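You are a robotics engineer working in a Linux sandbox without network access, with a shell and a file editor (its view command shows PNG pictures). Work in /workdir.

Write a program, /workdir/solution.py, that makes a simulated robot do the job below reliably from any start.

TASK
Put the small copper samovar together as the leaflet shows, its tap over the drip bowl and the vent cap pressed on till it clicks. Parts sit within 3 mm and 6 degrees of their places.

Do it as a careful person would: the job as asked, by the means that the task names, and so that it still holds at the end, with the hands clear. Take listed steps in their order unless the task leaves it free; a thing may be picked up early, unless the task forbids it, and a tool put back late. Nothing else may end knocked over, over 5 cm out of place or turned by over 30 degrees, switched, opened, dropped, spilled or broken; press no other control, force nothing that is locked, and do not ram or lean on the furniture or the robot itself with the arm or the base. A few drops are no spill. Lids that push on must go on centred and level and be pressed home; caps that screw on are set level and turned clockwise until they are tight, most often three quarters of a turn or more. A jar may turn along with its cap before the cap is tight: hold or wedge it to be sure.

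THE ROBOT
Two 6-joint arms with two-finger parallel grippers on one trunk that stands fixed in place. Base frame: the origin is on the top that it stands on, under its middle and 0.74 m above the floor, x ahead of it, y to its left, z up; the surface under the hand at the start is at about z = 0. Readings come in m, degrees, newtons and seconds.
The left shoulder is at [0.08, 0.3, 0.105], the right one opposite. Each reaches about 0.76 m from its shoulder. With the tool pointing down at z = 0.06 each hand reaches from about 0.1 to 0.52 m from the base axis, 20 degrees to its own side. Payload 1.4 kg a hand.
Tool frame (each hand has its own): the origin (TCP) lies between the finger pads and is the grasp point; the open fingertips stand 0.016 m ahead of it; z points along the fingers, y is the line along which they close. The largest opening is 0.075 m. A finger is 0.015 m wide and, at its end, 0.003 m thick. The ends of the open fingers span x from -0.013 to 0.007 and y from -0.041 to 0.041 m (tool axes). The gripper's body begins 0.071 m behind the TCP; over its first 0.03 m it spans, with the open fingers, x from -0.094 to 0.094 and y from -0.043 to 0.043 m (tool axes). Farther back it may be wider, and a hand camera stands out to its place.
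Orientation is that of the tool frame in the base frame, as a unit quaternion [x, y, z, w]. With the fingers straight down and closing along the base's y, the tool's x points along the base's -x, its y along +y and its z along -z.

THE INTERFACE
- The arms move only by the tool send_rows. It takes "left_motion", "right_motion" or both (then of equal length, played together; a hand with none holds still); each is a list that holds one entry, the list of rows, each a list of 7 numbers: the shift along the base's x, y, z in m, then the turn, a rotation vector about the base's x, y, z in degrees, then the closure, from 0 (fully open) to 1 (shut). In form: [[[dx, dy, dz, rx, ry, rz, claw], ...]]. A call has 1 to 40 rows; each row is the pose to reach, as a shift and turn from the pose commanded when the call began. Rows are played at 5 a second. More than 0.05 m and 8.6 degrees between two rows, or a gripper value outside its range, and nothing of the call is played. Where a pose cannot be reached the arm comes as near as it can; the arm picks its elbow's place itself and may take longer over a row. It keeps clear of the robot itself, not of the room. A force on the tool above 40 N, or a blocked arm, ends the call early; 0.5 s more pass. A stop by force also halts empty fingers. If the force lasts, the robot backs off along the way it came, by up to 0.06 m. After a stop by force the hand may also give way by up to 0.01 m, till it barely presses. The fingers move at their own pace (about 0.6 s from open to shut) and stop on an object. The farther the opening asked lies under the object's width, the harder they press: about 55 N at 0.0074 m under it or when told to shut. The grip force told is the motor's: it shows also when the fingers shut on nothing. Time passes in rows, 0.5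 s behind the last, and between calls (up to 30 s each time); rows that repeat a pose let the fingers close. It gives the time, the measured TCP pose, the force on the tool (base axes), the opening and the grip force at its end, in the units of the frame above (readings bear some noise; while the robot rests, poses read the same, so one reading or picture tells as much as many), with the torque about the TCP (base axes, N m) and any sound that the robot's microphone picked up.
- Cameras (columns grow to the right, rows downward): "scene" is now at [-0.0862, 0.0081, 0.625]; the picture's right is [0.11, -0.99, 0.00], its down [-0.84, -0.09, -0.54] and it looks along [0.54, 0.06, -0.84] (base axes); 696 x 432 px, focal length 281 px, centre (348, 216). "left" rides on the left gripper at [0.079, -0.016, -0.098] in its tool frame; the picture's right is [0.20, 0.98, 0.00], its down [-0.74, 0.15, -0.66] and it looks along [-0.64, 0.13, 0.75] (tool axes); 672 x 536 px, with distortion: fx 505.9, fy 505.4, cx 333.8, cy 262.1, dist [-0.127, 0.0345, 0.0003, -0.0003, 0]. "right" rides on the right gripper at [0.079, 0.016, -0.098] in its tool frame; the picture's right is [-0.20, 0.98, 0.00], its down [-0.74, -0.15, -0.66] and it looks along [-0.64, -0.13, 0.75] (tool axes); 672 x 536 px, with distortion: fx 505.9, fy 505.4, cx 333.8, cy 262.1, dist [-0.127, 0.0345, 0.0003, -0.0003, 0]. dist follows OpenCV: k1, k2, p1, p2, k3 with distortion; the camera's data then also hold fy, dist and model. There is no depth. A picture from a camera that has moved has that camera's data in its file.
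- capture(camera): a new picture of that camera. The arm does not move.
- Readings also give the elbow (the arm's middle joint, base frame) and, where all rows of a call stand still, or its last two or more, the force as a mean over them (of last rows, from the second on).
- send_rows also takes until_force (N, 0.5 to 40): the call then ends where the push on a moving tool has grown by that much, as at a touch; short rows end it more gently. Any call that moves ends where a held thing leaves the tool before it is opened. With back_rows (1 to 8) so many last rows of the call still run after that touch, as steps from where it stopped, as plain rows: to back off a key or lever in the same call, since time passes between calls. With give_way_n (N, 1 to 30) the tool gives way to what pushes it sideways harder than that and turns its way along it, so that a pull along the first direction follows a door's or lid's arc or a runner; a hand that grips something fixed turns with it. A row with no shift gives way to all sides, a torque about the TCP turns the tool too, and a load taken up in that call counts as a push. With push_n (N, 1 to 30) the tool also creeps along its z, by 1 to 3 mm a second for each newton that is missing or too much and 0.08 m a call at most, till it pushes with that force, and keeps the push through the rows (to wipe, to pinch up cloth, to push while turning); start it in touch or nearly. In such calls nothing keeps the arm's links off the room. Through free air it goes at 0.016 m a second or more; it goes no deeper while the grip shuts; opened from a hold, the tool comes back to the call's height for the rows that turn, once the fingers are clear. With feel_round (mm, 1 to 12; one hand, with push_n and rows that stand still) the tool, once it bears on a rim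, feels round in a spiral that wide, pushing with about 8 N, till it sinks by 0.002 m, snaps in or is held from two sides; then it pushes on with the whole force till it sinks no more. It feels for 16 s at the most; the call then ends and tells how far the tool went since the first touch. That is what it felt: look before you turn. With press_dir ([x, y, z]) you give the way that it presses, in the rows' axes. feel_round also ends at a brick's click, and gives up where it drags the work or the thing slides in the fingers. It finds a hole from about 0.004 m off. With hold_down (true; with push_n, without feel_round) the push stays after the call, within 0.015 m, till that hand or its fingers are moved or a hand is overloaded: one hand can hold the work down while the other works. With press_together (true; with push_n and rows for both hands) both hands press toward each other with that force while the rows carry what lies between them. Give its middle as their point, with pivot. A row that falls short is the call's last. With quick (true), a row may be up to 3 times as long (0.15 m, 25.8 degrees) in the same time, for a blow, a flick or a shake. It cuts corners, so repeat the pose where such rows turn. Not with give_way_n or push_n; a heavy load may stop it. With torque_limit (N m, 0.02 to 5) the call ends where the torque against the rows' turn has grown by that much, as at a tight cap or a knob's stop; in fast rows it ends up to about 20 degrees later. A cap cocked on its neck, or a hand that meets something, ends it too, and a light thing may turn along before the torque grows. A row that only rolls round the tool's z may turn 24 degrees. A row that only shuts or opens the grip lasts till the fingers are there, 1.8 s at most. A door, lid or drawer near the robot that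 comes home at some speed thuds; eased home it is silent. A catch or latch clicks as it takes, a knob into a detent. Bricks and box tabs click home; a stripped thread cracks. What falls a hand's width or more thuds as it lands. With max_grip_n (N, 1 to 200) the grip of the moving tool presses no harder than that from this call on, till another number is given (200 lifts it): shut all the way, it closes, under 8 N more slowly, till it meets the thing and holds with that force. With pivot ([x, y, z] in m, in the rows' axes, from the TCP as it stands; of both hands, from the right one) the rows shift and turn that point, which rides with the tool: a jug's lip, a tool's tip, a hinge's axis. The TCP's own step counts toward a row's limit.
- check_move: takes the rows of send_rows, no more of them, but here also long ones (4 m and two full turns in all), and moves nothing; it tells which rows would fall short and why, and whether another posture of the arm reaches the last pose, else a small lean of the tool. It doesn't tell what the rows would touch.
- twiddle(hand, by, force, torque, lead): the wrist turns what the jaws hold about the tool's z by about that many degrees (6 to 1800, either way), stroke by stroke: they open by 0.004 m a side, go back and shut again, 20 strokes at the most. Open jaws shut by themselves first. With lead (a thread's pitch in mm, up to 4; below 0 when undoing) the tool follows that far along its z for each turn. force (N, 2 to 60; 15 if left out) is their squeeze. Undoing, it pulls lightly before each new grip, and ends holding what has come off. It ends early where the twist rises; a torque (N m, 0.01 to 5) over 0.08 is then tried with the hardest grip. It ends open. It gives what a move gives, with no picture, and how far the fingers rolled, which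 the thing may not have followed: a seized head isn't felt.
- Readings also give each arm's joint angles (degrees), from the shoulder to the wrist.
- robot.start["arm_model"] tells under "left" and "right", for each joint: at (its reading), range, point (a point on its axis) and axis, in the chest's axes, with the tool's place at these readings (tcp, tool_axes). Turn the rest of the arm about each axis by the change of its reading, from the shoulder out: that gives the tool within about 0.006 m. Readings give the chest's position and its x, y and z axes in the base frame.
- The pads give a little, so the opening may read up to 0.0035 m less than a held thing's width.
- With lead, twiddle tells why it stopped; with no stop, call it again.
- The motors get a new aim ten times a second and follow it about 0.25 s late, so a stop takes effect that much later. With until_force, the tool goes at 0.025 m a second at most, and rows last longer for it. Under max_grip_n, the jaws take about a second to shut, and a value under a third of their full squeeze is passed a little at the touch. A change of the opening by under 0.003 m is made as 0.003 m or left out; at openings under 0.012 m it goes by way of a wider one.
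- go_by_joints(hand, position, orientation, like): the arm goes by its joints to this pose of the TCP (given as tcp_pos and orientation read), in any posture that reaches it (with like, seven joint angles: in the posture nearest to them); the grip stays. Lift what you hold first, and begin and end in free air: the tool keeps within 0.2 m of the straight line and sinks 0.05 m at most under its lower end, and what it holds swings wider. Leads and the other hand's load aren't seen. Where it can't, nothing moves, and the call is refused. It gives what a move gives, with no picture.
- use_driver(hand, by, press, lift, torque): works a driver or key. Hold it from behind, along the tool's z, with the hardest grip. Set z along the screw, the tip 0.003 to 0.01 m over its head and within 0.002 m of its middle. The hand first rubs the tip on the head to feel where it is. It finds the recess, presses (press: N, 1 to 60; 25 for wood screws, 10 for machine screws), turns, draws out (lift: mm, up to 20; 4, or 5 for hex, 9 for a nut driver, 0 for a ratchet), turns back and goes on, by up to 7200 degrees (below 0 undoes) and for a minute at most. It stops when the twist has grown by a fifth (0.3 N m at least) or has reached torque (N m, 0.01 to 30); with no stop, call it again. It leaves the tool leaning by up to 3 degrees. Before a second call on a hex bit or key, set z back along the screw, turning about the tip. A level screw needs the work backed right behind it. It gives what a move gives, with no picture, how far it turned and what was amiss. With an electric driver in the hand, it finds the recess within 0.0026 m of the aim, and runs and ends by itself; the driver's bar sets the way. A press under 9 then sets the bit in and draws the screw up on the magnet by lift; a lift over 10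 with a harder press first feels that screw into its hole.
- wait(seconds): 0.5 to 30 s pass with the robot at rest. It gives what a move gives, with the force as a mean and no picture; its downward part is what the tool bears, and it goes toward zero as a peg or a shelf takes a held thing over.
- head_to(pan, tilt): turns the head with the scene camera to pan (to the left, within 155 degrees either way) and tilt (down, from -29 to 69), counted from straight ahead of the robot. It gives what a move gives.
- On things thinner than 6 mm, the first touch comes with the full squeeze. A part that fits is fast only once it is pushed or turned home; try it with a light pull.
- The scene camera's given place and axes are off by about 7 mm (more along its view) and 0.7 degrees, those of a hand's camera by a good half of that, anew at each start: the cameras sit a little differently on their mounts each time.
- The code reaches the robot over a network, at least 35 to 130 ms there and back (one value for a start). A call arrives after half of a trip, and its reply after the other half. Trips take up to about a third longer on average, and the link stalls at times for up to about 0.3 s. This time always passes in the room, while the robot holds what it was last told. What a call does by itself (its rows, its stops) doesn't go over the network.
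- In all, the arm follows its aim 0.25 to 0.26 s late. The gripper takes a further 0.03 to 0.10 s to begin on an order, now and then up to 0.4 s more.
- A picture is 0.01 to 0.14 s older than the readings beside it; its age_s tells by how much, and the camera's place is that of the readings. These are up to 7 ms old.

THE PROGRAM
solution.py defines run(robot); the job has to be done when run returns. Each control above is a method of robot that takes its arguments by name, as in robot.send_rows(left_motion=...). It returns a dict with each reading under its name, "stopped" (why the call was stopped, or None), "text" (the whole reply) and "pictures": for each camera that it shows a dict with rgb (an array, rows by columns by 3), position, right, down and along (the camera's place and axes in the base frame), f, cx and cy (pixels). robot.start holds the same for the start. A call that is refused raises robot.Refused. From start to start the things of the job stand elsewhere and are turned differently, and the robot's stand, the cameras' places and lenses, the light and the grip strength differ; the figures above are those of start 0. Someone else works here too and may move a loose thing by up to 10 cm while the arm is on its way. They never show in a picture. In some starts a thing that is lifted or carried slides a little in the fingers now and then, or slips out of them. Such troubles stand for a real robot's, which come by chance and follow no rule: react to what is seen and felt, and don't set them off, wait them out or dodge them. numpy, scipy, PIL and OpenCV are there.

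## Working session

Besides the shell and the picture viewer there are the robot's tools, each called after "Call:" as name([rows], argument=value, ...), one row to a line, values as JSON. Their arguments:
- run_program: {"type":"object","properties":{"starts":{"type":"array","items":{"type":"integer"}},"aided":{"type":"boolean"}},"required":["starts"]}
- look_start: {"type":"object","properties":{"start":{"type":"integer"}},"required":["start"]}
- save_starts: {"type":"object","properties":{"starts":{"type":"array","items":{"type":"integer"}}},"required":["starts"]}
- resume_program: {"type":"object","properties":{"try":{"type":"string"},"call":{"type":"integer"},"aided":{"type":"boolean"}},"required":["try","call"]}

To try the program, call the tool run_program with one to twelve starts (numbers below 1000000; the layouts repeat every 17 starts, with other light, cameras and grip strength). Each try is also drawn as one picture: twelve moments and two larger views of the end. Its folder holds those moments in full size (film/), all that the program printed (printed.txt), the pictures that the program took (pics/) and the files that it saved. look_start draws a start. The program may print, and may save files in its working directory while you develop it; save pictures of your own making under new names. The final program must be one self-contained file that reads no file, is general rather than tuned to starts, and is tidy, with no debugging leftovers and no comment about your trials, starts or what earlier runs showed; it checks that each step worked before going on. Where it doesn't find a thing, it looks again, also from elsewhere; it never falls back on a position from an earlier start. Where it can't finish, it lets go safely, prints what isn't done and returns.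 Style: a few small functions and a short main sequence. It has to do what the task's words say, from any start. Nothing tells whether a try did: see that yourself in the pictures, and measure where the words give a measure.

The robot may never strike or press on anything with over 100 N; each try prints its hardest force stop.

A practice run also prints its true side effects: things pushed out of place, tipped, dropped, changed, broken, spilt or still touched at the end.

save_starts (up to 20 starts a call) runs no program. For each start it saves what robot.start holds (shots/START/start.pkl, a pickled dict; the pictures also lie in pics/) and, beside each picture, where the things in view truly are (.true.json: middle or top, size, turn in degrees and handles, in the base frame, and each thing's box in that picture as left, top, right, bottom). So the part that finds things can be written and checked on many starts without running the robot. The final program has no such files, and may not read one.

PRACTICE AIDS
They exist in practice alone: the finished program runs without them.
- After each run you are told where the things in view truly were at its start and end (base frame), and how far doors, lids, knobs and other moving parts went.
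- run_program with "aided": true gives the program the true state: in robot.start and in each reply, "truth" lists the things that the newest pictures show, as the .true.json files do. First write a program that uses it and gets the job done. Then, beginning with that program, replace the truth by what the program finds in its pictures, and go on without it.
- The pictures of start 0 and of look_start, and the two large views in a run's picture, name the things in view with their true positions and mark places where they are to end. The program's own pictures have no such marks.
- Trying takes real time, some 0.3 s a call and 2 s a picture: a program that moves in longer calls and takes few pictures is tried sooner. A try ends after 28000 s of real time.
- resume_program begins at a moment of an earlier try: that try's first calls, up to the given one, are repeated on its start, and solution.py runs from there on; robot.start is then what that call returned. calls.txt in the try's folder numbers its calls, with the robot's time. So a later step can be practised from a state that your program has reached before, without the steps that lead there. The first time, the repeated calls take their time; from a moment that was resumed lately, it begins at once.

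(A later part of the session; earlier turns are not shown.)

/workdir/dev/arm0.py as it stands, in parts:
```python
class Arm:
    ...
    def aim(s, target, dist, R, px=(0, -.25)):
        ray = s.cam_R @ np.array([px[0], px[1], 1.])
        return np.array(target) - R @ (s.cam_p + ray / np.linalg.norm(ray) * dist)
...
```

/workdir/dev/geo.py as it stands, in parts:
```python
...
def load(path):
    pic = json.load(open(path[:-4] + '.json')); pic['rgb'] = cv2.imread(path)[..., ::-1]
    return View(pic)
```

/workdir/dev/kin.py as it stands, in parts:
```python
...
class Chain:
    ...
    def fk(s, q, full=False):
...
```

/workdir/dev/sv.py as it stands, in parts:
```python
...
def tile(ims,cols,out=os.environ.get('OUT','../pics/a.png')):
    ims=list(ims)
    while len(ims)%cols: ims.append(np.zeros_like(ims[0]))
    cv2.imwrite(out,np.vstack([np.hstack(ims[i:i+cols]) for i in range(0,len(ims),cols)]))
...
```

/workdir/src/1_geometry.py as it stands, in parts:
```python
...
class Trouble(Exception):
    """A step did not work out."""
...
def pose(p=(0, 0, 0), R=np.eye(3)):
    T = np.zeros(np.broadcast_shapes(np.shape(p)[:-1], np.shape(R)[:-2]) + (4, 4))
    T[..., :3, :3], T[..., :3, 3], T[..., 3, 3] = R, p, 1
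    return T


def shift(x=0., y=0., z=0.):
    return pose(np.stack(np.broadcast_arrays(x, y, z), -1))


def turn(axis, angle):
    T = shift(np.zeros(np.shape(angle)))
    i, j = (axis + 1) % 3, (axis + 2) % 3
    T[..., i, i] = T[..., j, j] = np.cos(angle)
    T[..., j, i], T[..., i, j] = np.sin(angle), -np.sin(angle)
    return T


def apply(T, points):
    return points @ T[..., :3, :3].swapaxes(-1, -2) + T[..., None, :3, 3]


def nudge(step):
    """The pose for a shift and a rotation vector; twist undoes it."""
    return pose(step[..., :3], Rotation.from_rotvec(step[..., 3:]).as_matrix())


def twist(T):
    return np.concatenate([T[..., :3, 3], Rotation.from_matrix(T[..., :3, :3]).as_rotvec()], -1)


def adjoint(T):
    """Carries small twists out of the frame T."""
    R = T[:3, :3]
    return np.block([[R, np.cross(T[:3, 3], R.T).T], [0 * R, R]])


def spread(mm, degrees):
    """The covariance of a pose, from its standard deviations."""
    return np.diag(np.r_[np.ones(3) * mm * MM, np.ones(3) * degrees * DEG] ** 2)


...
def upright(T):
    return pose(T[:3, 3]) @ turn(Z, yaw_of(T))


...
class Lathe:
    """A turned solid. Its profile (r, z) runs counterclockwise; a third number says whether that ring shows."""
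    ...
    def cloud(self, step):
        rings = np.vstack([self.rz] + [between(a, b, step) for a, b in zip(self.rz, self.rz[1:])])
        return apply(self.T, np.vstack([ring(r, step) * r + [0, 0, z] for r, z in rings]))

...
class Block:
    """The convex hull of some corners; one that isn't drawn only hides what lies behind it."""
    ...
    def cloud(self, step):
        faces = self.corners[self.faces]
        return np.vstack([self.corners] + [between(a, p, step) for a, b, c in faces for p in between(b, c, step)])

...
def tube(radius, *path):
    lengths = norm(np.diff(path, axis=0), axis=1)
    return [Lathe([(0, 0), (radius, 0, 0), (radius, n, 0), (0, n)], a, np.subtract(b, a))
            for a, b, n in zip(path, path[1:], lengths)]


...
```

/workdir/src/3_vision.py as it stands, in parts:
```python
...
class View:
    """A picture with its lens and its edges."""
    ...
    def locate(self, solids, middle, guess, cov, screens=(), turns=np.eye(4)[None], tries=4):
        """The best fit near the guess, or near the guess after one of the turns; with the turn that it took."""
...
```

```bash
cd /workdir/dev; python3 - <<'E'
from geo import *
np.set_printoptions(precision=2,suppress=True,linewidth=160)
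for st in (6,11):
  start=pickle.load(open(f'../shots/{st}/start.pkl','rb'))
  for side,o in pickle.load(open(f'obs_{st}.pkl','rb')).items():
    ch=Chain(start,side)
    A=np.vstack([np.c_[a['tool'][:3,:3],np.eye(3)] for a in o]); b=np.concatenate([a['cam'][:3,3]-a['tool'][:3,3] for a in o])
    x=np.linalg.lstsq(A,b,rcond=None)[0]; r=(b-A@x).reshape(-1,3)*1000
    print(st,side,x*1000,r.std(0))
    if st==6 and side=='left':
        for a,e in zip(o,r): print('  ',a['k'],e,(ch.fk(a['q'])[0]-a['tool'][:3,3])*1000)
E
```

```text
6 left [ 78.8  -16.41 -98.06   0.98  -0.3   -0.14] [0.14 0.22 0.19]
   5 [ 0.18 -0.21 -0.08] [ 0.11  0.05 -0.02]
   6 [-0.37 -0.18  0.41] [-0.56 -0.21  0.16]
   7 [0.25 0.19 0.01] [ 0.21  0.11 -0.16]
   8 [-0.04 -0.25  0.06] [-0.08  0.02 -0.19]
   9 [-0.16 -0.28  0.02] [ 0.3  -0.08  0.52]
   10 [ 0.04  0.09 -0.09] [ 0.12 -0.57  0.2 ]
   11 [-0.02  0.07  0.15] [-0.13 -0.2   0.16]
   12 [0.06 0.02 0.05] [ 0.03 -0.35  0.62]
   13 [ 0.18  0.31 -0.12] [-0.02  0.09 -0.07]
   14 [-0.14  0.27 -0.03] [0.02 0.27 0.01]
   15 [-0.08 -0.3   0.12] [ 0.41 -0.25 -0.01]
   16 [-0.1   0.45 -0.39] [0.21 0.03 0.14]
   17 [0.12 0.09 0.01] [0.22 0.08 0.32]
   18 [ 0.03 -0.33 -0.38] [-0.18  0.13  0.04]
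   19 [-0.18  0.09 -0.02] [-0.41  0.25 -0.31]
   20 [-0.1   0.23  0.3 ] [-0.11  0.01  0.06]
   21 [0.25 0.13 0.2 ] [-0.3  -0.05 -0.25]
   22 [-0.07 -0.07 -0.15] [-0.26  0.05  0.07]
   23 [0.1  0.06 0.09] [ 0.21  0.34 -0.26]
   24 [-0.05  0.25  0.01] [-0.08 -0.01  0.29]
   25 [ 0.08 -0.19 -0.09] [-0.25 -0.15 -0.09]
   26 [-0.14  0.11  0.19] [-0.1  -0.01 -0.15]
   27 [ 0.   -0.07 -0.35] [ 0.21 -0.17 -0.36]
   28 [ 0.12 -0.4  -0.13] [-0.19 -0.35 -0.05]
   29 [0.14 0.02 0.06] [-0.14  0.29 -0.1 ]
   30 [-0.09 -0.12  0.13] [-0.17 -0.18 -0.09]
6 right [ 78.72  16.24 -97.89  -0.65  -0.66   0.  ] [0.22 0.16 0.19]
11 left [ 78.63 -16.28 -98.01   0.87   0.25  -0.22] [0.18 0.24 0.16]
11 right [ 78.64  16.36 -98.09   0.15  -1.02  -0.11] [0.16 0.19 0.2 ]
```

```bash
cd /workdir/src
cat > 2_parts.py <<'E'
# ---------------------------------------------------------------- the samovar's parts

TRAY_FLOOR = 6 * MM
PITCHES = np.arange(-10, 51, 10) * DEG
HEADINGS = np.arange(24) * 15 * DEG
TURNS = turn(Z, HEADINGS)


class Part:
    """A part's frame stands at the middle of its underside; on the finished samovar all x axes point to the back.

    It sits at seat (mm) on its parent and first meets it entry mm above that. It is taken across width mm, with
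    the fingertips tip mm above its underside, and is the same after each 1 / folds of a turn.
    """

    def __init__(self, name, solids, parent=None, seat=(0, 0, 0), entry=0, width=0, tip=0, folds=len(HEADINGS)):
        self.name, self.solids, self.parent, self.folds = name, solids, parent, folds
        self.seat, self.entry, self.width, self.tip = np.array(seat) * MM, entry * MM, width * MM, tip * MM
        self.cloud, self.sparse = cloud(solids, 2.5 * MM), cloud(solids, 12 * MM)
        self.middle = np.array([0, 0, self.cloud[:, 2].max() / 2])
        self.radius = norm(self.cloud[:, :2], axis=1).max()
        self.turns = TURNS[::len(HEADINGS) // folds]
        self.grips = TURNS @ (shift(z=self.tip + 6 * MM * abs(np.sin(PITCHES))) @ turn(Y, np.pi - PITCHES)
                              @ shift(z=-14 * MM))[:, None]
        self.doubt = np.zeros((6, 6))
        self.T = self.holder = None
        self.seated = False

    def where(self):
        return self.holder.tool() @ self.T if self.holder else self.T

    def home(self):
        """Where it belongs, as its parent now stands."""
        return upright(self.parent.T @ pose(self.seat))

    def stray(self, mm, degrees, rise=.3, tilt=.2):
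        """A covariance for its pose; a turn that can't be seen is left out."""
        return spread(np.r_[mm, mm, rise], np.r_[tilt, tilt, degrees if self.folds < len(HEADINGS) else 0])


def foot_solids():
    return [Lathe([(0, 0), (62, 0), (62, 4), (49.5, 4), (48, 8.7, 1), (34.4, 15, 0), (30.8, 22.7, 0), (30.8, 40.5, 0),
                   (33, 44), (25.9, 44, 1), (24.6, 42, 1), (24.6, 21.6), (0, 21.6)]),
            Lathe([(0, 0), (34, 0), (34, 4), (20.5, 4), (20.5, 10), (19.3, 10), (17.5, 8.5), (17.5, 4), (0, 4)],
                  (-108, 0, 0)),
            box((-50, -85), (-26, 26), (0, 4.8))]


def tank_solids():
    solids = [Lathe([(0, 0), (23.3, 0), (23.3, 5.8), (44.8, 20, 0), (53.2, 35.7, 0), (56.3, 53.1, 0), (56.3, 80),
                     (58.9, 80), (58.9, 89.2), (54.8, 89.2), (54.8, 50), (40, 25), (19.7, 25), (19.7, 127.2),
                     (16.7, 128), (16.6, 128), (16.6, 60), (0, 60)]),
              Lathe([(0, 25), (5.9, 25), (9.7, 26.1), (9.7, 46.1), (6.2, 46.1), (6.2, 32), (0, 32)], (-84, 0, 0)),
              *tube(4, (-50, 0, 38), (-78, 0, 38)),
              *tube(3.6, (-90, 0, 34.2), (-101.6, 0, 32.3), (-107.3, 0, 28.5), (-107.3, 0, 17.1))]
    for y in (1, -1):
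        solids.append(Lathe([(0, -19), (5.4, -19), (5.4, 19), (0, 19)], (0, 78.9 * y, 76.9), (1, 0, 0)))
        for x in (16, -16):
            solids += tube(2, (x, 55 * y, 58.5), (x, 73.6 * y, 61.2), (x, 78.9 * y, 73))
    return solids


def key_solids():
    corners = np.arange(7) * 2 * np.pi / 7
    return [Lathe([(0, 0), (3.6, 0), (4.5, 2), (4.5, 14), (8.8, 14), (8.8, 16.8), (3, 19.9), (0, 19.9)]),
            Block([(x, 14.3 * np.sin(a), 30.5 + 12.9 * np.cos(a)) for x in (-2.7, 2.7) for a in corners])]


def lid_solids():
    knob = [(0, 8), (5.8, 8), (5.8, 11.1, 0), (7, 21.3), (1.3, 27), (0, 27)]
    return [Lathe([(20.4, 22.6), (20.4, 0), (55.4, 0), (55.4, 5.6), (60, 5.6), (60, 7.6), (26, 9.7), (26, 22.6),
                   (20.4, 22.6), (20.4, 0)]),
            Lathe(knob, (0, 47, 0)), Lathe(knob, (0, -47, 0)),
            Lathe([(0, 8), (3.8, 8), (3.8, 15.4), (0, 15.4)], (43.1, 0, 0))]


def teapot_solids():
    return [Lathe([(0, 0), (22.1, 0), (22.1, 8.2), (27.9, 11.8, 0), (35.7, 19.2, 1), (37.7, 31.1, 1), (34.2, 40, 0),
                   (23.2, 46.3), (23.2, 52.5, 1), (23.2, 56), (18.6, 56), (18.7, 54, 0), (18.7, 44), (30, 30),
                   (0, 12)]),
            *tube(4.5, (0, 33, 22.8), (0, 50, 29.3), (0, 54.6, 45.4), (0, 62.5, 52)),
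            *tube(3.9, (0, -28, 41.9), (0, -51.6, 46.3), (0, -59, 41.5), (0, -60.8, 30.4), (0, -54.8, 21.9),
                  (0, -33, 18.1))]


def samovar():
    """The parts in the leaflet's order."""
    foot = Part('foot', foot_solids(), folds=1)
    grate = Part('grate', [Lathe([(0, 0), (23, 0), (23, 4.3), (6.1, 4.3), (6.1, 20.8), (5, 23), (0, 23)])],
                 foot, (0, 0, 21.6), entry=22.4, width=12.2, tip=8)
    bowl = Part('drip bowl', [Lathe([(0, 0), (16.8, 0), (16.8, 6), (28.2, 14), (28.2, 26), (25.5, 26), (25.5, 12.1),
                                     (0, 10)])],
                foot, (-108, 0, 4), entry=6, width=56.4, tip=8)
    tank = Part('tank', tank_solids(), foot, (0, 0, 38), entry=6, width=39.4, tip=94, folds=1)
    key = Part('tap key', key_solids(), tank, (-84, 0, 32), entry=14, width=5.4, tip=22, folds=2)
    lid = Part('lid', lid_solids(), tank, (0, 0, 83.5), entry=44.5, width=52, tip=12, folds=1)
    cap = Part('vent cap', [Lathe([(0, 0), (7.6, 0), (7.6, 13.8), (2.9, 18), (0, 18)])],
               lid, (43.1, 0, 8.6), entry=7, width=15.2, tip=4)
    crown = Part('crown', [Lathe([(16.5, 28), (16.5, 18.7), (21.4, 18.7), (21.4, 0), (26.1, 0), (26.1, 19.7, 0),
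                                  (30.1, 25.6), (30.1, 36), (25.1, 36), (23.2, 34), (23.2, 28), (16.5, 28),
                                  (16.5, 18.7)])],
                 tank, (0, 0, 107), entry=21, width=60.2, tip=20)
    teapot = Part('teapot', teapot_solids(), crown, (0, 0, 28), entry=8, width=46.4, tip=48, folds=1)
    infuser = Part('infuser', [Lathe([(0, 0), (16.4, 0), (17.8, .8), (17.8, 29.9), (23, 29.9), (23, 39), (16.1, 39),
                                      (14.8, 36.3), (14.8, 2.7), (0, 2.7)])],
                   teapot, (0, 0, 26), entry=30, width=46, tip=31)
    top = Part('teapot lid', [Lathe([(0, 0), (12.2, 0), (12.2, 6.1), (23, 6.1), (23, 7.9), (5.1, 11.3), (6.8, 22.8),
                                     (4, 26), (0, 26)])],
               infuser, (0, 0, 33), entry=6, width=13.6, tip=13)
    return [foot, grate, bowl, tank, key, lid, cap, crown, teapot, infuser, top]


def furniture():
    """The tray's rim, the wooden block on it, and the ledge with the leaflet, from the tray's middle."""
    rim = [box((x - 8, x + 8), (-310, 310), (0, 20)) for x in (-157, 157)]
    rim += [box((-165, 165), (y - 8, y + 8), (0, 20)) for y in (-302, 302)]
    leaflet = Block([(x, y, z) for x, z in ((225, 60), (245, 60), (420, 325)) for y in (-260, 260)])
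    return np.vstack([cloud(rim + [box((-145, -95), (-135, -85), (0, 30))], 4 * MM),
                      cloud([box((205, 260), (-600, 600), (0, 65)), leaflet], 12 * MM)])


E
cat > 4_arm.py <<'E'
# ---------------------------------------------------------------- the robot

LOW, HIGH = np.array([[-148, -88, 28, -88, -75, -118], [148, 118, 175, 88, 75, 118]]) * DEG
WIDEST = 75 * MM
FINGER = [(12.7, -6, 5.9, .1, 2.8), (-14.3, -26.9, 6, .1, 7.5), (-49, -57.4, 7, 5.7, 21.2), (-71, -75, 8, 2, 24)]
TRUNK = [Lathe([(0, 0), (55, 0), (55, 20), (35, 70), (0, 70)]), *tube(30, (0, 0, 0), (-150, 0, 600))]
PEDESTAL = [Lathe([(0, 0), (55, 0), (55, 150), (0, 150)]), box((-40, 40), (-105, 105), (0, 12))]


def finger_solids(gap):
    """Both fingers in the tool frame; FINGER lists cross sections as z, x from and to, y from and to."""
    return [Block([(x, side * (y + gap / MM / 2), z) for z, *span in sections for x in span[:2] for y in span[2:]])
            for side in (1, -1) for sections in (FINGER[:2], FINGER[1:])]


def hand_balls(gap, side):
    """Balls (x, y, z, radius) that fill the fingers, and with some margin the gripper and its camera."""
    balls = [(x, y, -91, 26) for x in (-76, -40, -4) for y in (-42, 0, 42)]
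    balls += [(-44, 0, -125, 45), (-44, 0, -166, 45), (25, 0, -115, 24), (55, 8 * side, -108, 24),
              (82, 16 * side, -103, 27)]
    for z in (14, 9, 3, -4, -13, -24, -38, -54):
        x0, x1, y0, y1 = (np.interp(-z, [-s[0] for s in FINGER], [s[k] for s in FINGER]) for k in range(1, 5))
        r = (y1 - y0) / 2
        balls += [(x, way * (y0 + r + gap / MM / 2), z, r) for x in np.linspace(x0 + r, x1 - r, 4) for way in (1, -1)]
    return np.array(balls) * MM


def rates(function, error):
    """How the pose that the function gives twists with each entry of the error."""
    return twist(inv(function(error)) @ function(error + 1e-6 * np.eye(len(error)))).T / 1e-6


class Head:
    """The scene camera, and how far it lies from its given place."""

    def __init__(self, robot):
        self.robot, self.error, self.doubt = robot, np.zeros(6), spread(np.r_[5, 5, 9], .6)

    def picture(self):
        self.view = View(self.robot.capture(camera='scene')['pictures']['scene'])

    def camera(self, error):
        return self.view.T @ nudge(error)


class Arm:
    """An arm with its gripper and camera.

    Its error holds the joints' zero offsets and twists of the tool (a drift that changes with the posture), of the
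    camera's mount and of the arm's stand.
    """
    DRIFT = spread(.5, .12)

    def __init__(self, robot, name):
        self.robot, self.name, self.side = robot, name, -1 if name == 'left' else 1
        self.base = shift(*robot.start['arm_model'][name]['point'][0][:2])
        self.error = np.zeros(24)
        self.doubt = block_diag(np.diag(np.r_[1.2, .8, .8, 3.5, 1.5, 2] * DEG) ** 2, self.DRIFT,
                                spread(np.r_[3.5, 3.5, 5], .3), spread(3, .4))
        self.note(robot.start)
        self.aim, self.gap, self.load = self.reading, WIDEST, None
        self.mount = inv(self.reading) @ View(robot.start['pictures'][name]).T
        self.q_seen = self.q

    def note(self, reply):
        self.reply, self.opening = reply, reply[self.name + '_opening']
        self.reading = pose(reply[self.name + '_tcp_pos'],
                            Rotation.from_quat(reply[self.name + '_orientation']).as_matrix())
        self.q = self.solve(self.reading)

    def frames(self, q):
        """The poses of the upper arm, the forearm, the wrist and the tool."""
        upper = self.base @ turn(Z, q[..., 0]) @ shift(.02, 0, .105) @ turn(Y, q[..., 1])
        fore = upper @ shift(z=.264) @ turn(Y, q[..., 2])
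        wrist = fore @ shift(-.06, 0, .245) @ turn(Y, q[..., 3])
        return upper, fore, wrist, wrist @ shift(z=.074) @ turn(X, q[..., 4]) @ turn(Z, q[..., 5]) @ shift(.044, 0, .1663)

    def solve(self, T):
        """The joint angles for a tool pose; where it is too far off, the elbow comes out below its range."""
        W = inv(self.base) @ T @ shift(-.044, 0, -.1663)
        yaw = np.arctan2(W[..., 1, 3], W[..., 0, 3])
        W = turn(Z, -yaw) @ W
        lean = np.arctan2(W[..., 0, 2], W[..., 2, 2]) % (2 * np.pi)
        r, z = W[..., 0, 3] - .02 - .074 * np.sin(lean), W[..., 2, 3] - .105 - .074 * np.cos(lean)
        upper, fore = .264, np.hypot(.06, .245)
        bend = np.arccos(np.clip((r * r + z * z - upper ** 2 - fore ** 2) / (2 * upper * fore), -1, 1))
        shoulder = np.arctan2(r, z) - np.arctan2(fore * np.sin(bend), upper + fore * np.cos(bend))
        elbow = bend + np.arctan2(.06, .245)
        return np.stack([yaw, shoulder, elbow, lean - shoulder - elbow, -np.arcsin(np.clip(W[..., 1, 2], -1, 1)),
                         np.arctan2(W[..., 1, 0], W[..., 1, 1])], -1)

    def tool(self, error=None, q=None):
        """Where the tool truly is."""
        error, q = self.error if error is None else error, self.q if q is None else q
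        stand = self.base @ nudge(error[..., 18:]) @ inv(self.base)
        return stand @ self.frames(q + error[..., :6])[3] @ nudge(error[..., 6:12])

    def joints(self, T):
        """The joint readings at which the tool truly is at T."""
        stand = self.base @ nudge(self.error[18:]) @ inv(self.base)
        return self.solve(inv(stand) @ T @ inv(nudge(self.error[6:12]))) - self.error[:6]

    def camera(self, error):
        return self.tool(error) @ self.mount @ nudge(error[..., 12:18])

    def picture(self):
        self.view = View(self.robot.capture(camera=self.name)['pictures'][self.name])
        self.q = self.solve(pose(self.reading[:3, 3], (self.view.T @ inv(self.mount))[:3, :3]))

    def balls(self, q, gap):
        """Centres and radii of balls round the hand and the links, and the hand's distance from the upper arm."""
        upper, fore, wrist, _ = self.frames(q + self.error[:6])
        hand = hand_balls(gap, self.side)
        centres = apply(self.tool(q=q), hand[:, :3])
        local = apply(inv(upper), centres)
        local[..., 2] -= np.clip(local[..., 2], 0, .264)
        links = [apply(fore, np.array([[0, 0, 0], [-.04, 0, .06], [-.06, 0, .12], [-.06, 0, .18], [-.06, 0, .245]])),
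                 apply(wrist, np.array([[.04, 0, .074]])), apply(upper, np.array([[0, 0, .15], [0, 0, .21]]))]
        return (np.concatenate([centres, *links], -2), np.r_[hand[:, 3], [.05] * 8],
                (norm(local, axis=-1) - hand[:, 3]).min(-1) - .05)

    def play(self, poses, rest=1, **options):
        """Sends the tool through poses as the readings count them."""
        claw = float(np.clip(1 - self.gap / WIDEST, 0, 1))
        poses = [*poses, *[poses[-1]] * rest]
        for first in range(0, len(poses), 20):
            part = np.array(poses[first:first + 20])
            rows = np.c_[part[:, :3, 3] - self.aim[:3, 3], twist(part @ inv(self.aim))[:, 3:] / DEG, [claw] * len(part)]
            self.note(self.robot.send_rows(**{self.name + '_motion': [rows.tolist()]}, **options))
            self.aim = part[-1]
            if self.reply['stopped'] or 'out of reach' in self.reply['text']:
                self.aim = self.reading
                raise Trouble(f'the {self.name} arm stopped: {self.reply["stopped"] or "out of reach"}')

    def swing(self, *postures):
        """Goes straight in the joints from one posture to the next."""
        poses, last = [], self.solve(self.aim)
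        for q in postures:
            way = self.frames(np.linspace(last, q, 50))[3]
            steps = twist(inv(way[:-1]) @ way[1:])
            rows = int(49 * max(norm(steps[:, :3], axis=1).max() / .04, norm(steps[:, 3:], axis=1).max() / .13)) + 1
            poses += [*self.frames(np.linspace(last, q, rows + 1)[1:])[3], way[-1]]
            last = q
        self.play(poses, rest=0)

    def steer(self, T, step=.02, **options):
        """Takes the tool straight to where it truly is at T, allowing for how far it now lags its aim."""
        want = self.frames(self.joints(T))[3]
        way = np.r_[want[:3, 3] - self.reading[:3, 3], twist(want @ inv(self.frames(self.q)[3]))[3:]]
        rows = int(max(norm(way[:3]) / step, norm(way[3:]) / .1)) + 1
        moves = nudge(np.linspace(0 * way, way, rows + 1)[1:])
        self.play(pose(self.aim[:3, 3] + moves[:, :3, 3], moves[:, :3, :3] @ self.aim[:3, :3]), **options)

    def move(self, way, **options):
        self.steer(pose(way) @ self.tool(), **options)

    def grip(self, gap, **options):
        self.gap = gap
        self.play([self.aim], rest=2, **options)


E
cat > 5_belief.py <<'E'
# ---------------------------------------------------------------- knowing where things are

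class Belief:
    """A Kalman filter over the cameras' errors and the parts' poses. A held part's pose counts from the tool."""
    FOUND = .36

    def __init__(self, eyes, parts):
        self.eyes, self.parts = eyes, parts
        self.cov = block_diag(*[member.doubt for member in eyes + parts])
        first = 0
        for member in eyes + parts:
            member.slot = slice(first, first + len(member.doubt))
            first = member.slot.stop

    def select(self, part):
        return np.eye(len(self.cov))[part.slot]

    def loosen(self, part, cov):
        self.cov[part.slot, part.slot] += cov

    def forget(self, part, T, cov):
        part.T, self.cov[part.slot], self.cov[:, part.slot] = T, 0, 0
        self.loosen(part, cov)

    def correct(self, H, before, after, miss):
        """Takes in that H times the state, with covariance before, came out at miss with covariance after."""
        gain = self.cov @ H.T @ inv(before)
        self.cov -= gain @ (before - after) @ gain.T
        self.cov = (self.cov + self.cov.T) / 2
        step = gain @ miss
        for eye in self.eyes:
            eye.error += step[eye.slot]
        for part in self.parts:
            if part.T is not None:
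                part.T = part.T @ nudge(step[part.slot])

    def assume(self, H, miss, noise):
        """Takes in a constraint unless what has been seen speaks against it."""
        S = H @ self.cov @ H.T + noise
        if miss @ inv(S) @ miss > 30:
            return False
        self.correct(H, S, 0 * S, miss)
        return True

    def ground(self, part, height, mm=.3):
        """The part stands upright at that height."""
        miss = twist(inv(part.T) @ shift(z=height - part.T[2, 3]) @ upright(part.T))
        return self.assume(self.select(part)[2:5], miss[2:5], spread(mm, .2)[2:5, 2:5])

    def hand_over(self, part, arm, take):
        """Counts the part's pose from the tool as it is taken, and from the base again as it is let go."""
        held = inv(arm.tool()) @ part.T if take else part.T
        F = np.eye(len(self.cov))
        F[part.slot, arm.slot] = (-1 if take else 1) * adjoint(inv(held)) @ rates(arm.tool, arm.error)
        self.cov = F @ self.cov @ F.T
        part.T, part.holder, arm.load = (held, arm, part) if take else (arm.tool() @ held, None, None)

    def wander(self, arm):
        """The drift is lost, little by little, as the posture changes."""
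        kept = np.exp(-norm(arm.q - arm.q_seen) / (40 * DEG))
        drift = slice(arm.slot.start + 6, arm.slot.start + 12)
        arm.q_seen = arm.q
        arm.error[6:12] *= kept
        self.cov[drift] *= kept
        self.cov[:, drift] *= kept
        self.cov[drift, drift] += (1 - kept ** 2) * arm.DRIFT

    def expect(self, eye, part):
        """The part's pose in the camera's frame, and how that twists with the state."""
        guess, H = inv(eye.camera(eye.error)) @ part.where(), self.select(part)
        H[:, eye.slot] -= adjoint(inv(guess)) @ rates(eye.camera, eye.error)
        if part.holder:
            H[:, part.holder.slot] += adjoint(inv(part.T)) @ rates(part.holder.tool, part.holder.error)
        return guess, H

    def screens(self, eye, part):
        """What may hide the part from that camera."""
        back = inv(eye.camera(eye.error))
        screens = []
        if isinstance(eye, Arm):
            screens.append((finger_solids(eye.opening) + [box((-95, 28), (-90, 90), (-72, -90))], back @ eye.tool()))
        ray = apply(back @ part.where(), part.middle)[0]
        for other in self.parts:
            if other is not part and other.T is not None:
                at = back @ other.where()
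                middle = apply(at, other.middle)[0]
                nearest = ray * np.clip(middle @ ray / (ray @ ray), 0, 1)
                if norm(middle - nearest) < 1.3 * (other.radius + part.radius):
                    screens.append((other.solids, at))
        return screens

    def see(self, eye, part, stray, turns=np.eye(4)[None]):
        """Fits the part to the eye's last picture. Its pose is loosened by stray if it proves to have moved."""
        guess, H = self.expect(eye, part)
        S = H @ self.cov @ H.T + self.blur(part, guess)
        score, T, told, other = eye.view.locate(part.solids, part.middle, guess, S + stray, self.screens(eye, part), turns)
        if score < self.FOUND:
            return False
        if other[0, 0] < 1:
            F = np.eye(len(self.cov))
            F[part.slot, part.slot] = back = adjoint(inv(other))
            self.cov, part.T, stray = F @ self.cov @ F.T, part.T @ other, back @ stray @ back.T
            guess, H = self.expect(eye, part)
            S = H @ self.cov @ H.T + self.blur(part, guess)
        pull = (told + inv(S + stray)) @ twist(inv(guess) @ T)
        odds = [pull @ inv(told + inv(C)) @ pull - np.linalg.slogdet(np.eye(6) + told @ C)[1] for C in (S, S + stray)]
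        if odds[1] > odds[0] + 6 or other[0, 0] < 1:
            self.loosen(part, stray)
            S = S + stray
        after = inv(told + inv(S))
        self.correct(H, S, after, after @ pull)
        return True

    @staticmethod
    def blur(part, guess):
        """What one picture can't tell, as models and edges are true to a tenth of a millimetre only."""
        middle = apply(guess, part.middle)[0]
        depth = np.r_[middle @ guess[:3, :3], 0, 0, 0] * .1 * MM / part.radius
        about = adjoint(pose(part.middle))
        return np.outer(depth, depth) + about @ spread(.12, .15 * MM / part.radius / DEG) @ about.T

    def see_fingers(self, arm):
        """The fingers show where the camera sits on the hand."""
        at = shift(z=-20 * MM)
        solids = [Block(apply(inv(at), block.corners) / MM) for block in finger_solids(arm.opening)]
        guess, H = inv(arm.mount @ nudge(arm.error[12:18])) @ at, np.zeros((6, len(self.cov)))
        H[:, arm.slot.start + 12:arm.slot.start + 18] = -adjoint(inv(guess))
        S = H @ self.cov @ H.T + spread(.25, .3)
        score, T, told, _ = arm.view.locate(solids, np.zeros(3), guess, S, tries=8)
        if score > self.FOUND:
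            self.correct(H, S, inv(told + inv(S)), twist(inv(guess) @ T))
        return score


E
cat > 6_plan.py <<'E'
# ---------------------------------------------------------------- choosing grips and ways

BACK = 65 * MM
REGRIP = 6.


def open_gap(part):
    return min(part.width + 14 * MM, WIDEST)


class Planner:
    """Rates postures against everything that stands about."""

    def __init__(self, arms, parts):
        self.arms, self.parts, self.tray = arms, parts, None
        self.furniture = furniture()
        self.fixed = np.vstack([cloud(TRUNK, 8 * MM)] + [apply(arm.base, cloud(PEDESTAL, 8 * MM)) for arm in arms])

    def floor(self, p):
        """The height of the tray or the table there."""
        return TRAY_FLOOR * (abs(apply(inv(self.tray), p[:3])[0, :2]) < (.16, .305)).all()

    def obstacles(self, without=None, mover=None):
        points = [self.fixed, apply(self.tray, self.furniture)]
        points += [apply(p.T, p.cloud) for p in self.parts if p.T is not None and p is not without and not p.holder]
        for arm in self.arms:
            if mover and arm is not mover:
                centres, radii, _ = arm.balls(arm.q, arm.opening)
                points += [centres + np.outer(radii, way) for way in np.r_[np.eye(3), -np.eye(3)]]
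        return cKDTree(np.vstack(points), balanced_tree=False)

    @staticmethod
    def room(arm, q, gap, tree, load=None):
        """How far the arm, and what it carries, keeps from everything in these postures, up to 30 mm."""
        centres, radii, room = arm.balls(q, gap)
        if load:
            centres = np.concatenate([centres, apply(arm.tool(q=q) @ load.T, load.sparse)], -2)
            radii = np.r_[radii, np.zeros(len(load.sparse))]
        for group in (radii < .015, radii >= .015):
            near = tree.query(centres[..., group, :], eps=.1, distance_upper_bound=.03 + radii[group].max())[0]
            room = np.minimum(room, (np.minimum(near, centres[..., group, 2]) - radii[group]).min(-1))
        return np.minimum(room, .03)

    def rate(self, arm, stations, gap, tree):
        """The cost of passing through each row of tool poses; infinite where one is out of reach or blocked."""
        q = arm.joints(stations)
        slack = np.minimum(q - LOW, HIGH - q).min((-1, -2))
        cost, reached = np.full(slack.shape, np.inf), (slack > 2 * DEG) & (np.ptp(q[..., 5], axis=-1) < 1)
        if reached.any():
            q = q[reached]
            room = self.room(arm, q, gap, tree)
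            price = (4 * MM / np.maximum(room, 1e-4)).mean(-1) + 5 * DEG / slack[reached] + q[:, 0, 4] ** 2 + .2 * q[:, 0, 5] ** 2
            cost[reached] = np.where(room.min(-1) > 1.2 * MM, price, np.inf)
        return cost

    @staticmethod
    def rise(part, T, seated):
        """How far the part goes straight up from T before it may travel."""
        return max(part.entry + 20 * MM if seated else 0, 60 * MM - T[2, 3])

    def rate_grips(self, arm, part, T, tools, tree, seated=False):
        """The cost of coming along the fingers to these tool poses and lifting the part from T, or the reverse."""
        tools = tools[..., None, :, :]
        lifted = shift(z=self.rise(part, T, seated) * np.array([.4, 1])) @ tools
        return self.rate(arm, np.concatenate([tools @ shift(z=-BACK * np.array([0, .25, .6, 1])), lifted], -3),
                         open_gap(part), tree)

    def own_fit(self, part):
        """What each grip costs for the part's own shape."""
        balls = hand_balls(open_gap(part), 0)
        way = part.grips[..., None, :, :] @ shift(z=-BACK * np.array([0, .15, .3, .6]))
        room = (cKDTree(part.cloud).query(apply(way, balls[:, :3]))[0] - balls[:, 3]).min((-1, -2))
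        flat = abs(np.cos(HEADINGS)) < .01 if part.folds == 2 else True
        lean = ((PITCHES[:, None] - 15 * DEG) / (35 * DEG)) ** 2
        return np.where((room > .3 * MM) & flat, 2 * MM / np.maximum(room, 2 * MM) + lean, np.inf)

    def spots(self, part, tree):
        """Free places to put the part down, spread over the middle of the table."""
        spots = []
        for x in np.arange(.16, .5, .02):
            for y in np.arange(-.4, .41, .02):
                T = shift(x, y, self.floor(np.r_[x, y, 0]))
                free = tree.query(apply(T, np.array([[0, 0, .01], [0, 0, .05]])))[0].min() - part.radius
                if free > 10 * MM:
                    spots.append((-min(free, .05), T))
        chosen = []
        for _, T in sorted(spots, key=lambda spot: spot[0]):
            if all(norm(T[:2, 3] - other[:2, 3]) > .07 for other in chosen):
                chosen.append(T)
        return np.array(chosen)

    def outlook(self, part, tree):
        """What it costs to get the part home, by way of spots if need be: from each grip, and from each spot."""
        fit, home = self.own_fit(part), part.home()
        value = np.array([self.rate_grips(arm, part, home, home @ part.grips, tree, True) for arm in self.arms])
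        value = np.tile(value.reshape(2, len(PITCHES), part.folds, -1).min(2), part.folds) + fit
        yield value, None, None
        spots = self.spots(part, tree)
        at = np.array([[self.rate_grips(arm, part, T, T @ part.grips, tree) for arm in self.arms] for T in spots])
        at = np.stack([np.roll(at, -k, -1) for k in range(len(HEADINGS))], 1)
        for _ in range(2):
            rest = (at + value).min((2, 3, 4)) + REGRIP
            value = np.minimum(value, (at + rest[..., None, None, None]).min((0, 1)) + fit)
        yield value, spots[:, None] @ TURNS, rest

    def choose_grip(self, part, keep=None):
        """The hand and the grip (indices) with which to take the part; keep is favoured."""
        tree = self.obstacles(without=part)
        now = np.array([self.rate_grips(arm, part, part.T, part.T @ part.grips, tree, part.seated) for arm in self.arms])
        if keep:
            now[keep] -= 1
        for value, _, _ in self.outlook(part, tree):
            total = now + value
            if total.min() < REGRIP + 2:
                break
        if np.isinf(total.min()):
            raise Trouble(f'no grip reaches the {part.name}')
        return np.unravel_index(total.argmin(), total.shape)

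    def choose_place(self, part):
        """Where to take the held part: home, as a turn from its seat, or else to a spot."""
        arm, tree, home = part.holder, self.obstacles(without=part), part.home()
        cost = self.rate_grips(arm, part, home, home @ part.turns @ inv(part.T), tree, True)
        if np.isfinite(cost.min()):
            return part.turns[cost.argmin()], None
        *_, (_, spots, rest) = self.outlook(part, tree)
        cost = self.rate_grips(arm, part, shift(), spots @ inv(part.T), tree) + np.minimum(rest, 1e3)
        if np.isinf(cost.min()):
            raise Trouble(f'there is no place to put the {part.name} down')
        return None, spots[np.unravel_index(cost.argmin(), cost.shape)]

    def route(self, arm, goal):
        """Postures that lead the arm to the goal posture through free air."""
        tree, rng = self.obstacles(mover=arm), np.random.default_rng(0)
        gap, ends = max(arm.gap, arm.opening), np.array([arm.q, goal])
        tight = self.room(arm, ends, gap, tree, arm.load)

        def free(q):
            along = norm(arm.tool(q=q)[:, None, :3, 3] - arm.tool(q=ends)[:, :3, 3], axis=-1)
            need = np.minimum((np.minimum(.7 * tight, tight - MM) + .2 * along).min(1), 25 * MM)
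            return self.room(arm, q, gap, tree, arm.load) > need

        for count in (0, 15, 50, 120):
            extra = ends[0] + rng.random((count, 1)) * (ends[1] - ends[0])
            extra = np.clip(extra + rng.normal(0, (.3, .4, .4, .4, .15, .2), (count, 6)), LOW + .05, HIGH - .05)
            nodes = np.r_[ends, extra[free(extra)]] if count else ends
            length = norm((nodes[:, None] - nodes) * (2, 2, 1.5, 1, 1, .7), axis=-1) + .1
            for _ in range(count + 1):
                total, before = dijkstra(length, indices=1, return_predecessors=True)
                if np.isinf(total[0]):
                    break
                path = [0]
                while path[-1] != 1:
                    path.append(before[path[-1]])
                blocked = [(a, b) for a, b in zip(path, path[1:])
                           if not free(np.linspace(nodes[a], nodes[b], int(length[a, b] / .04) + 2)).all()]
                if not blocked:
                    return nodes[path[1:]]
                for a, b in blocked:
                    length[a, b] = length[b, a] = np.inf
        raise Trouble(f'the {arm.name} arm finds no free way')


E
```

```text
(no output)
```

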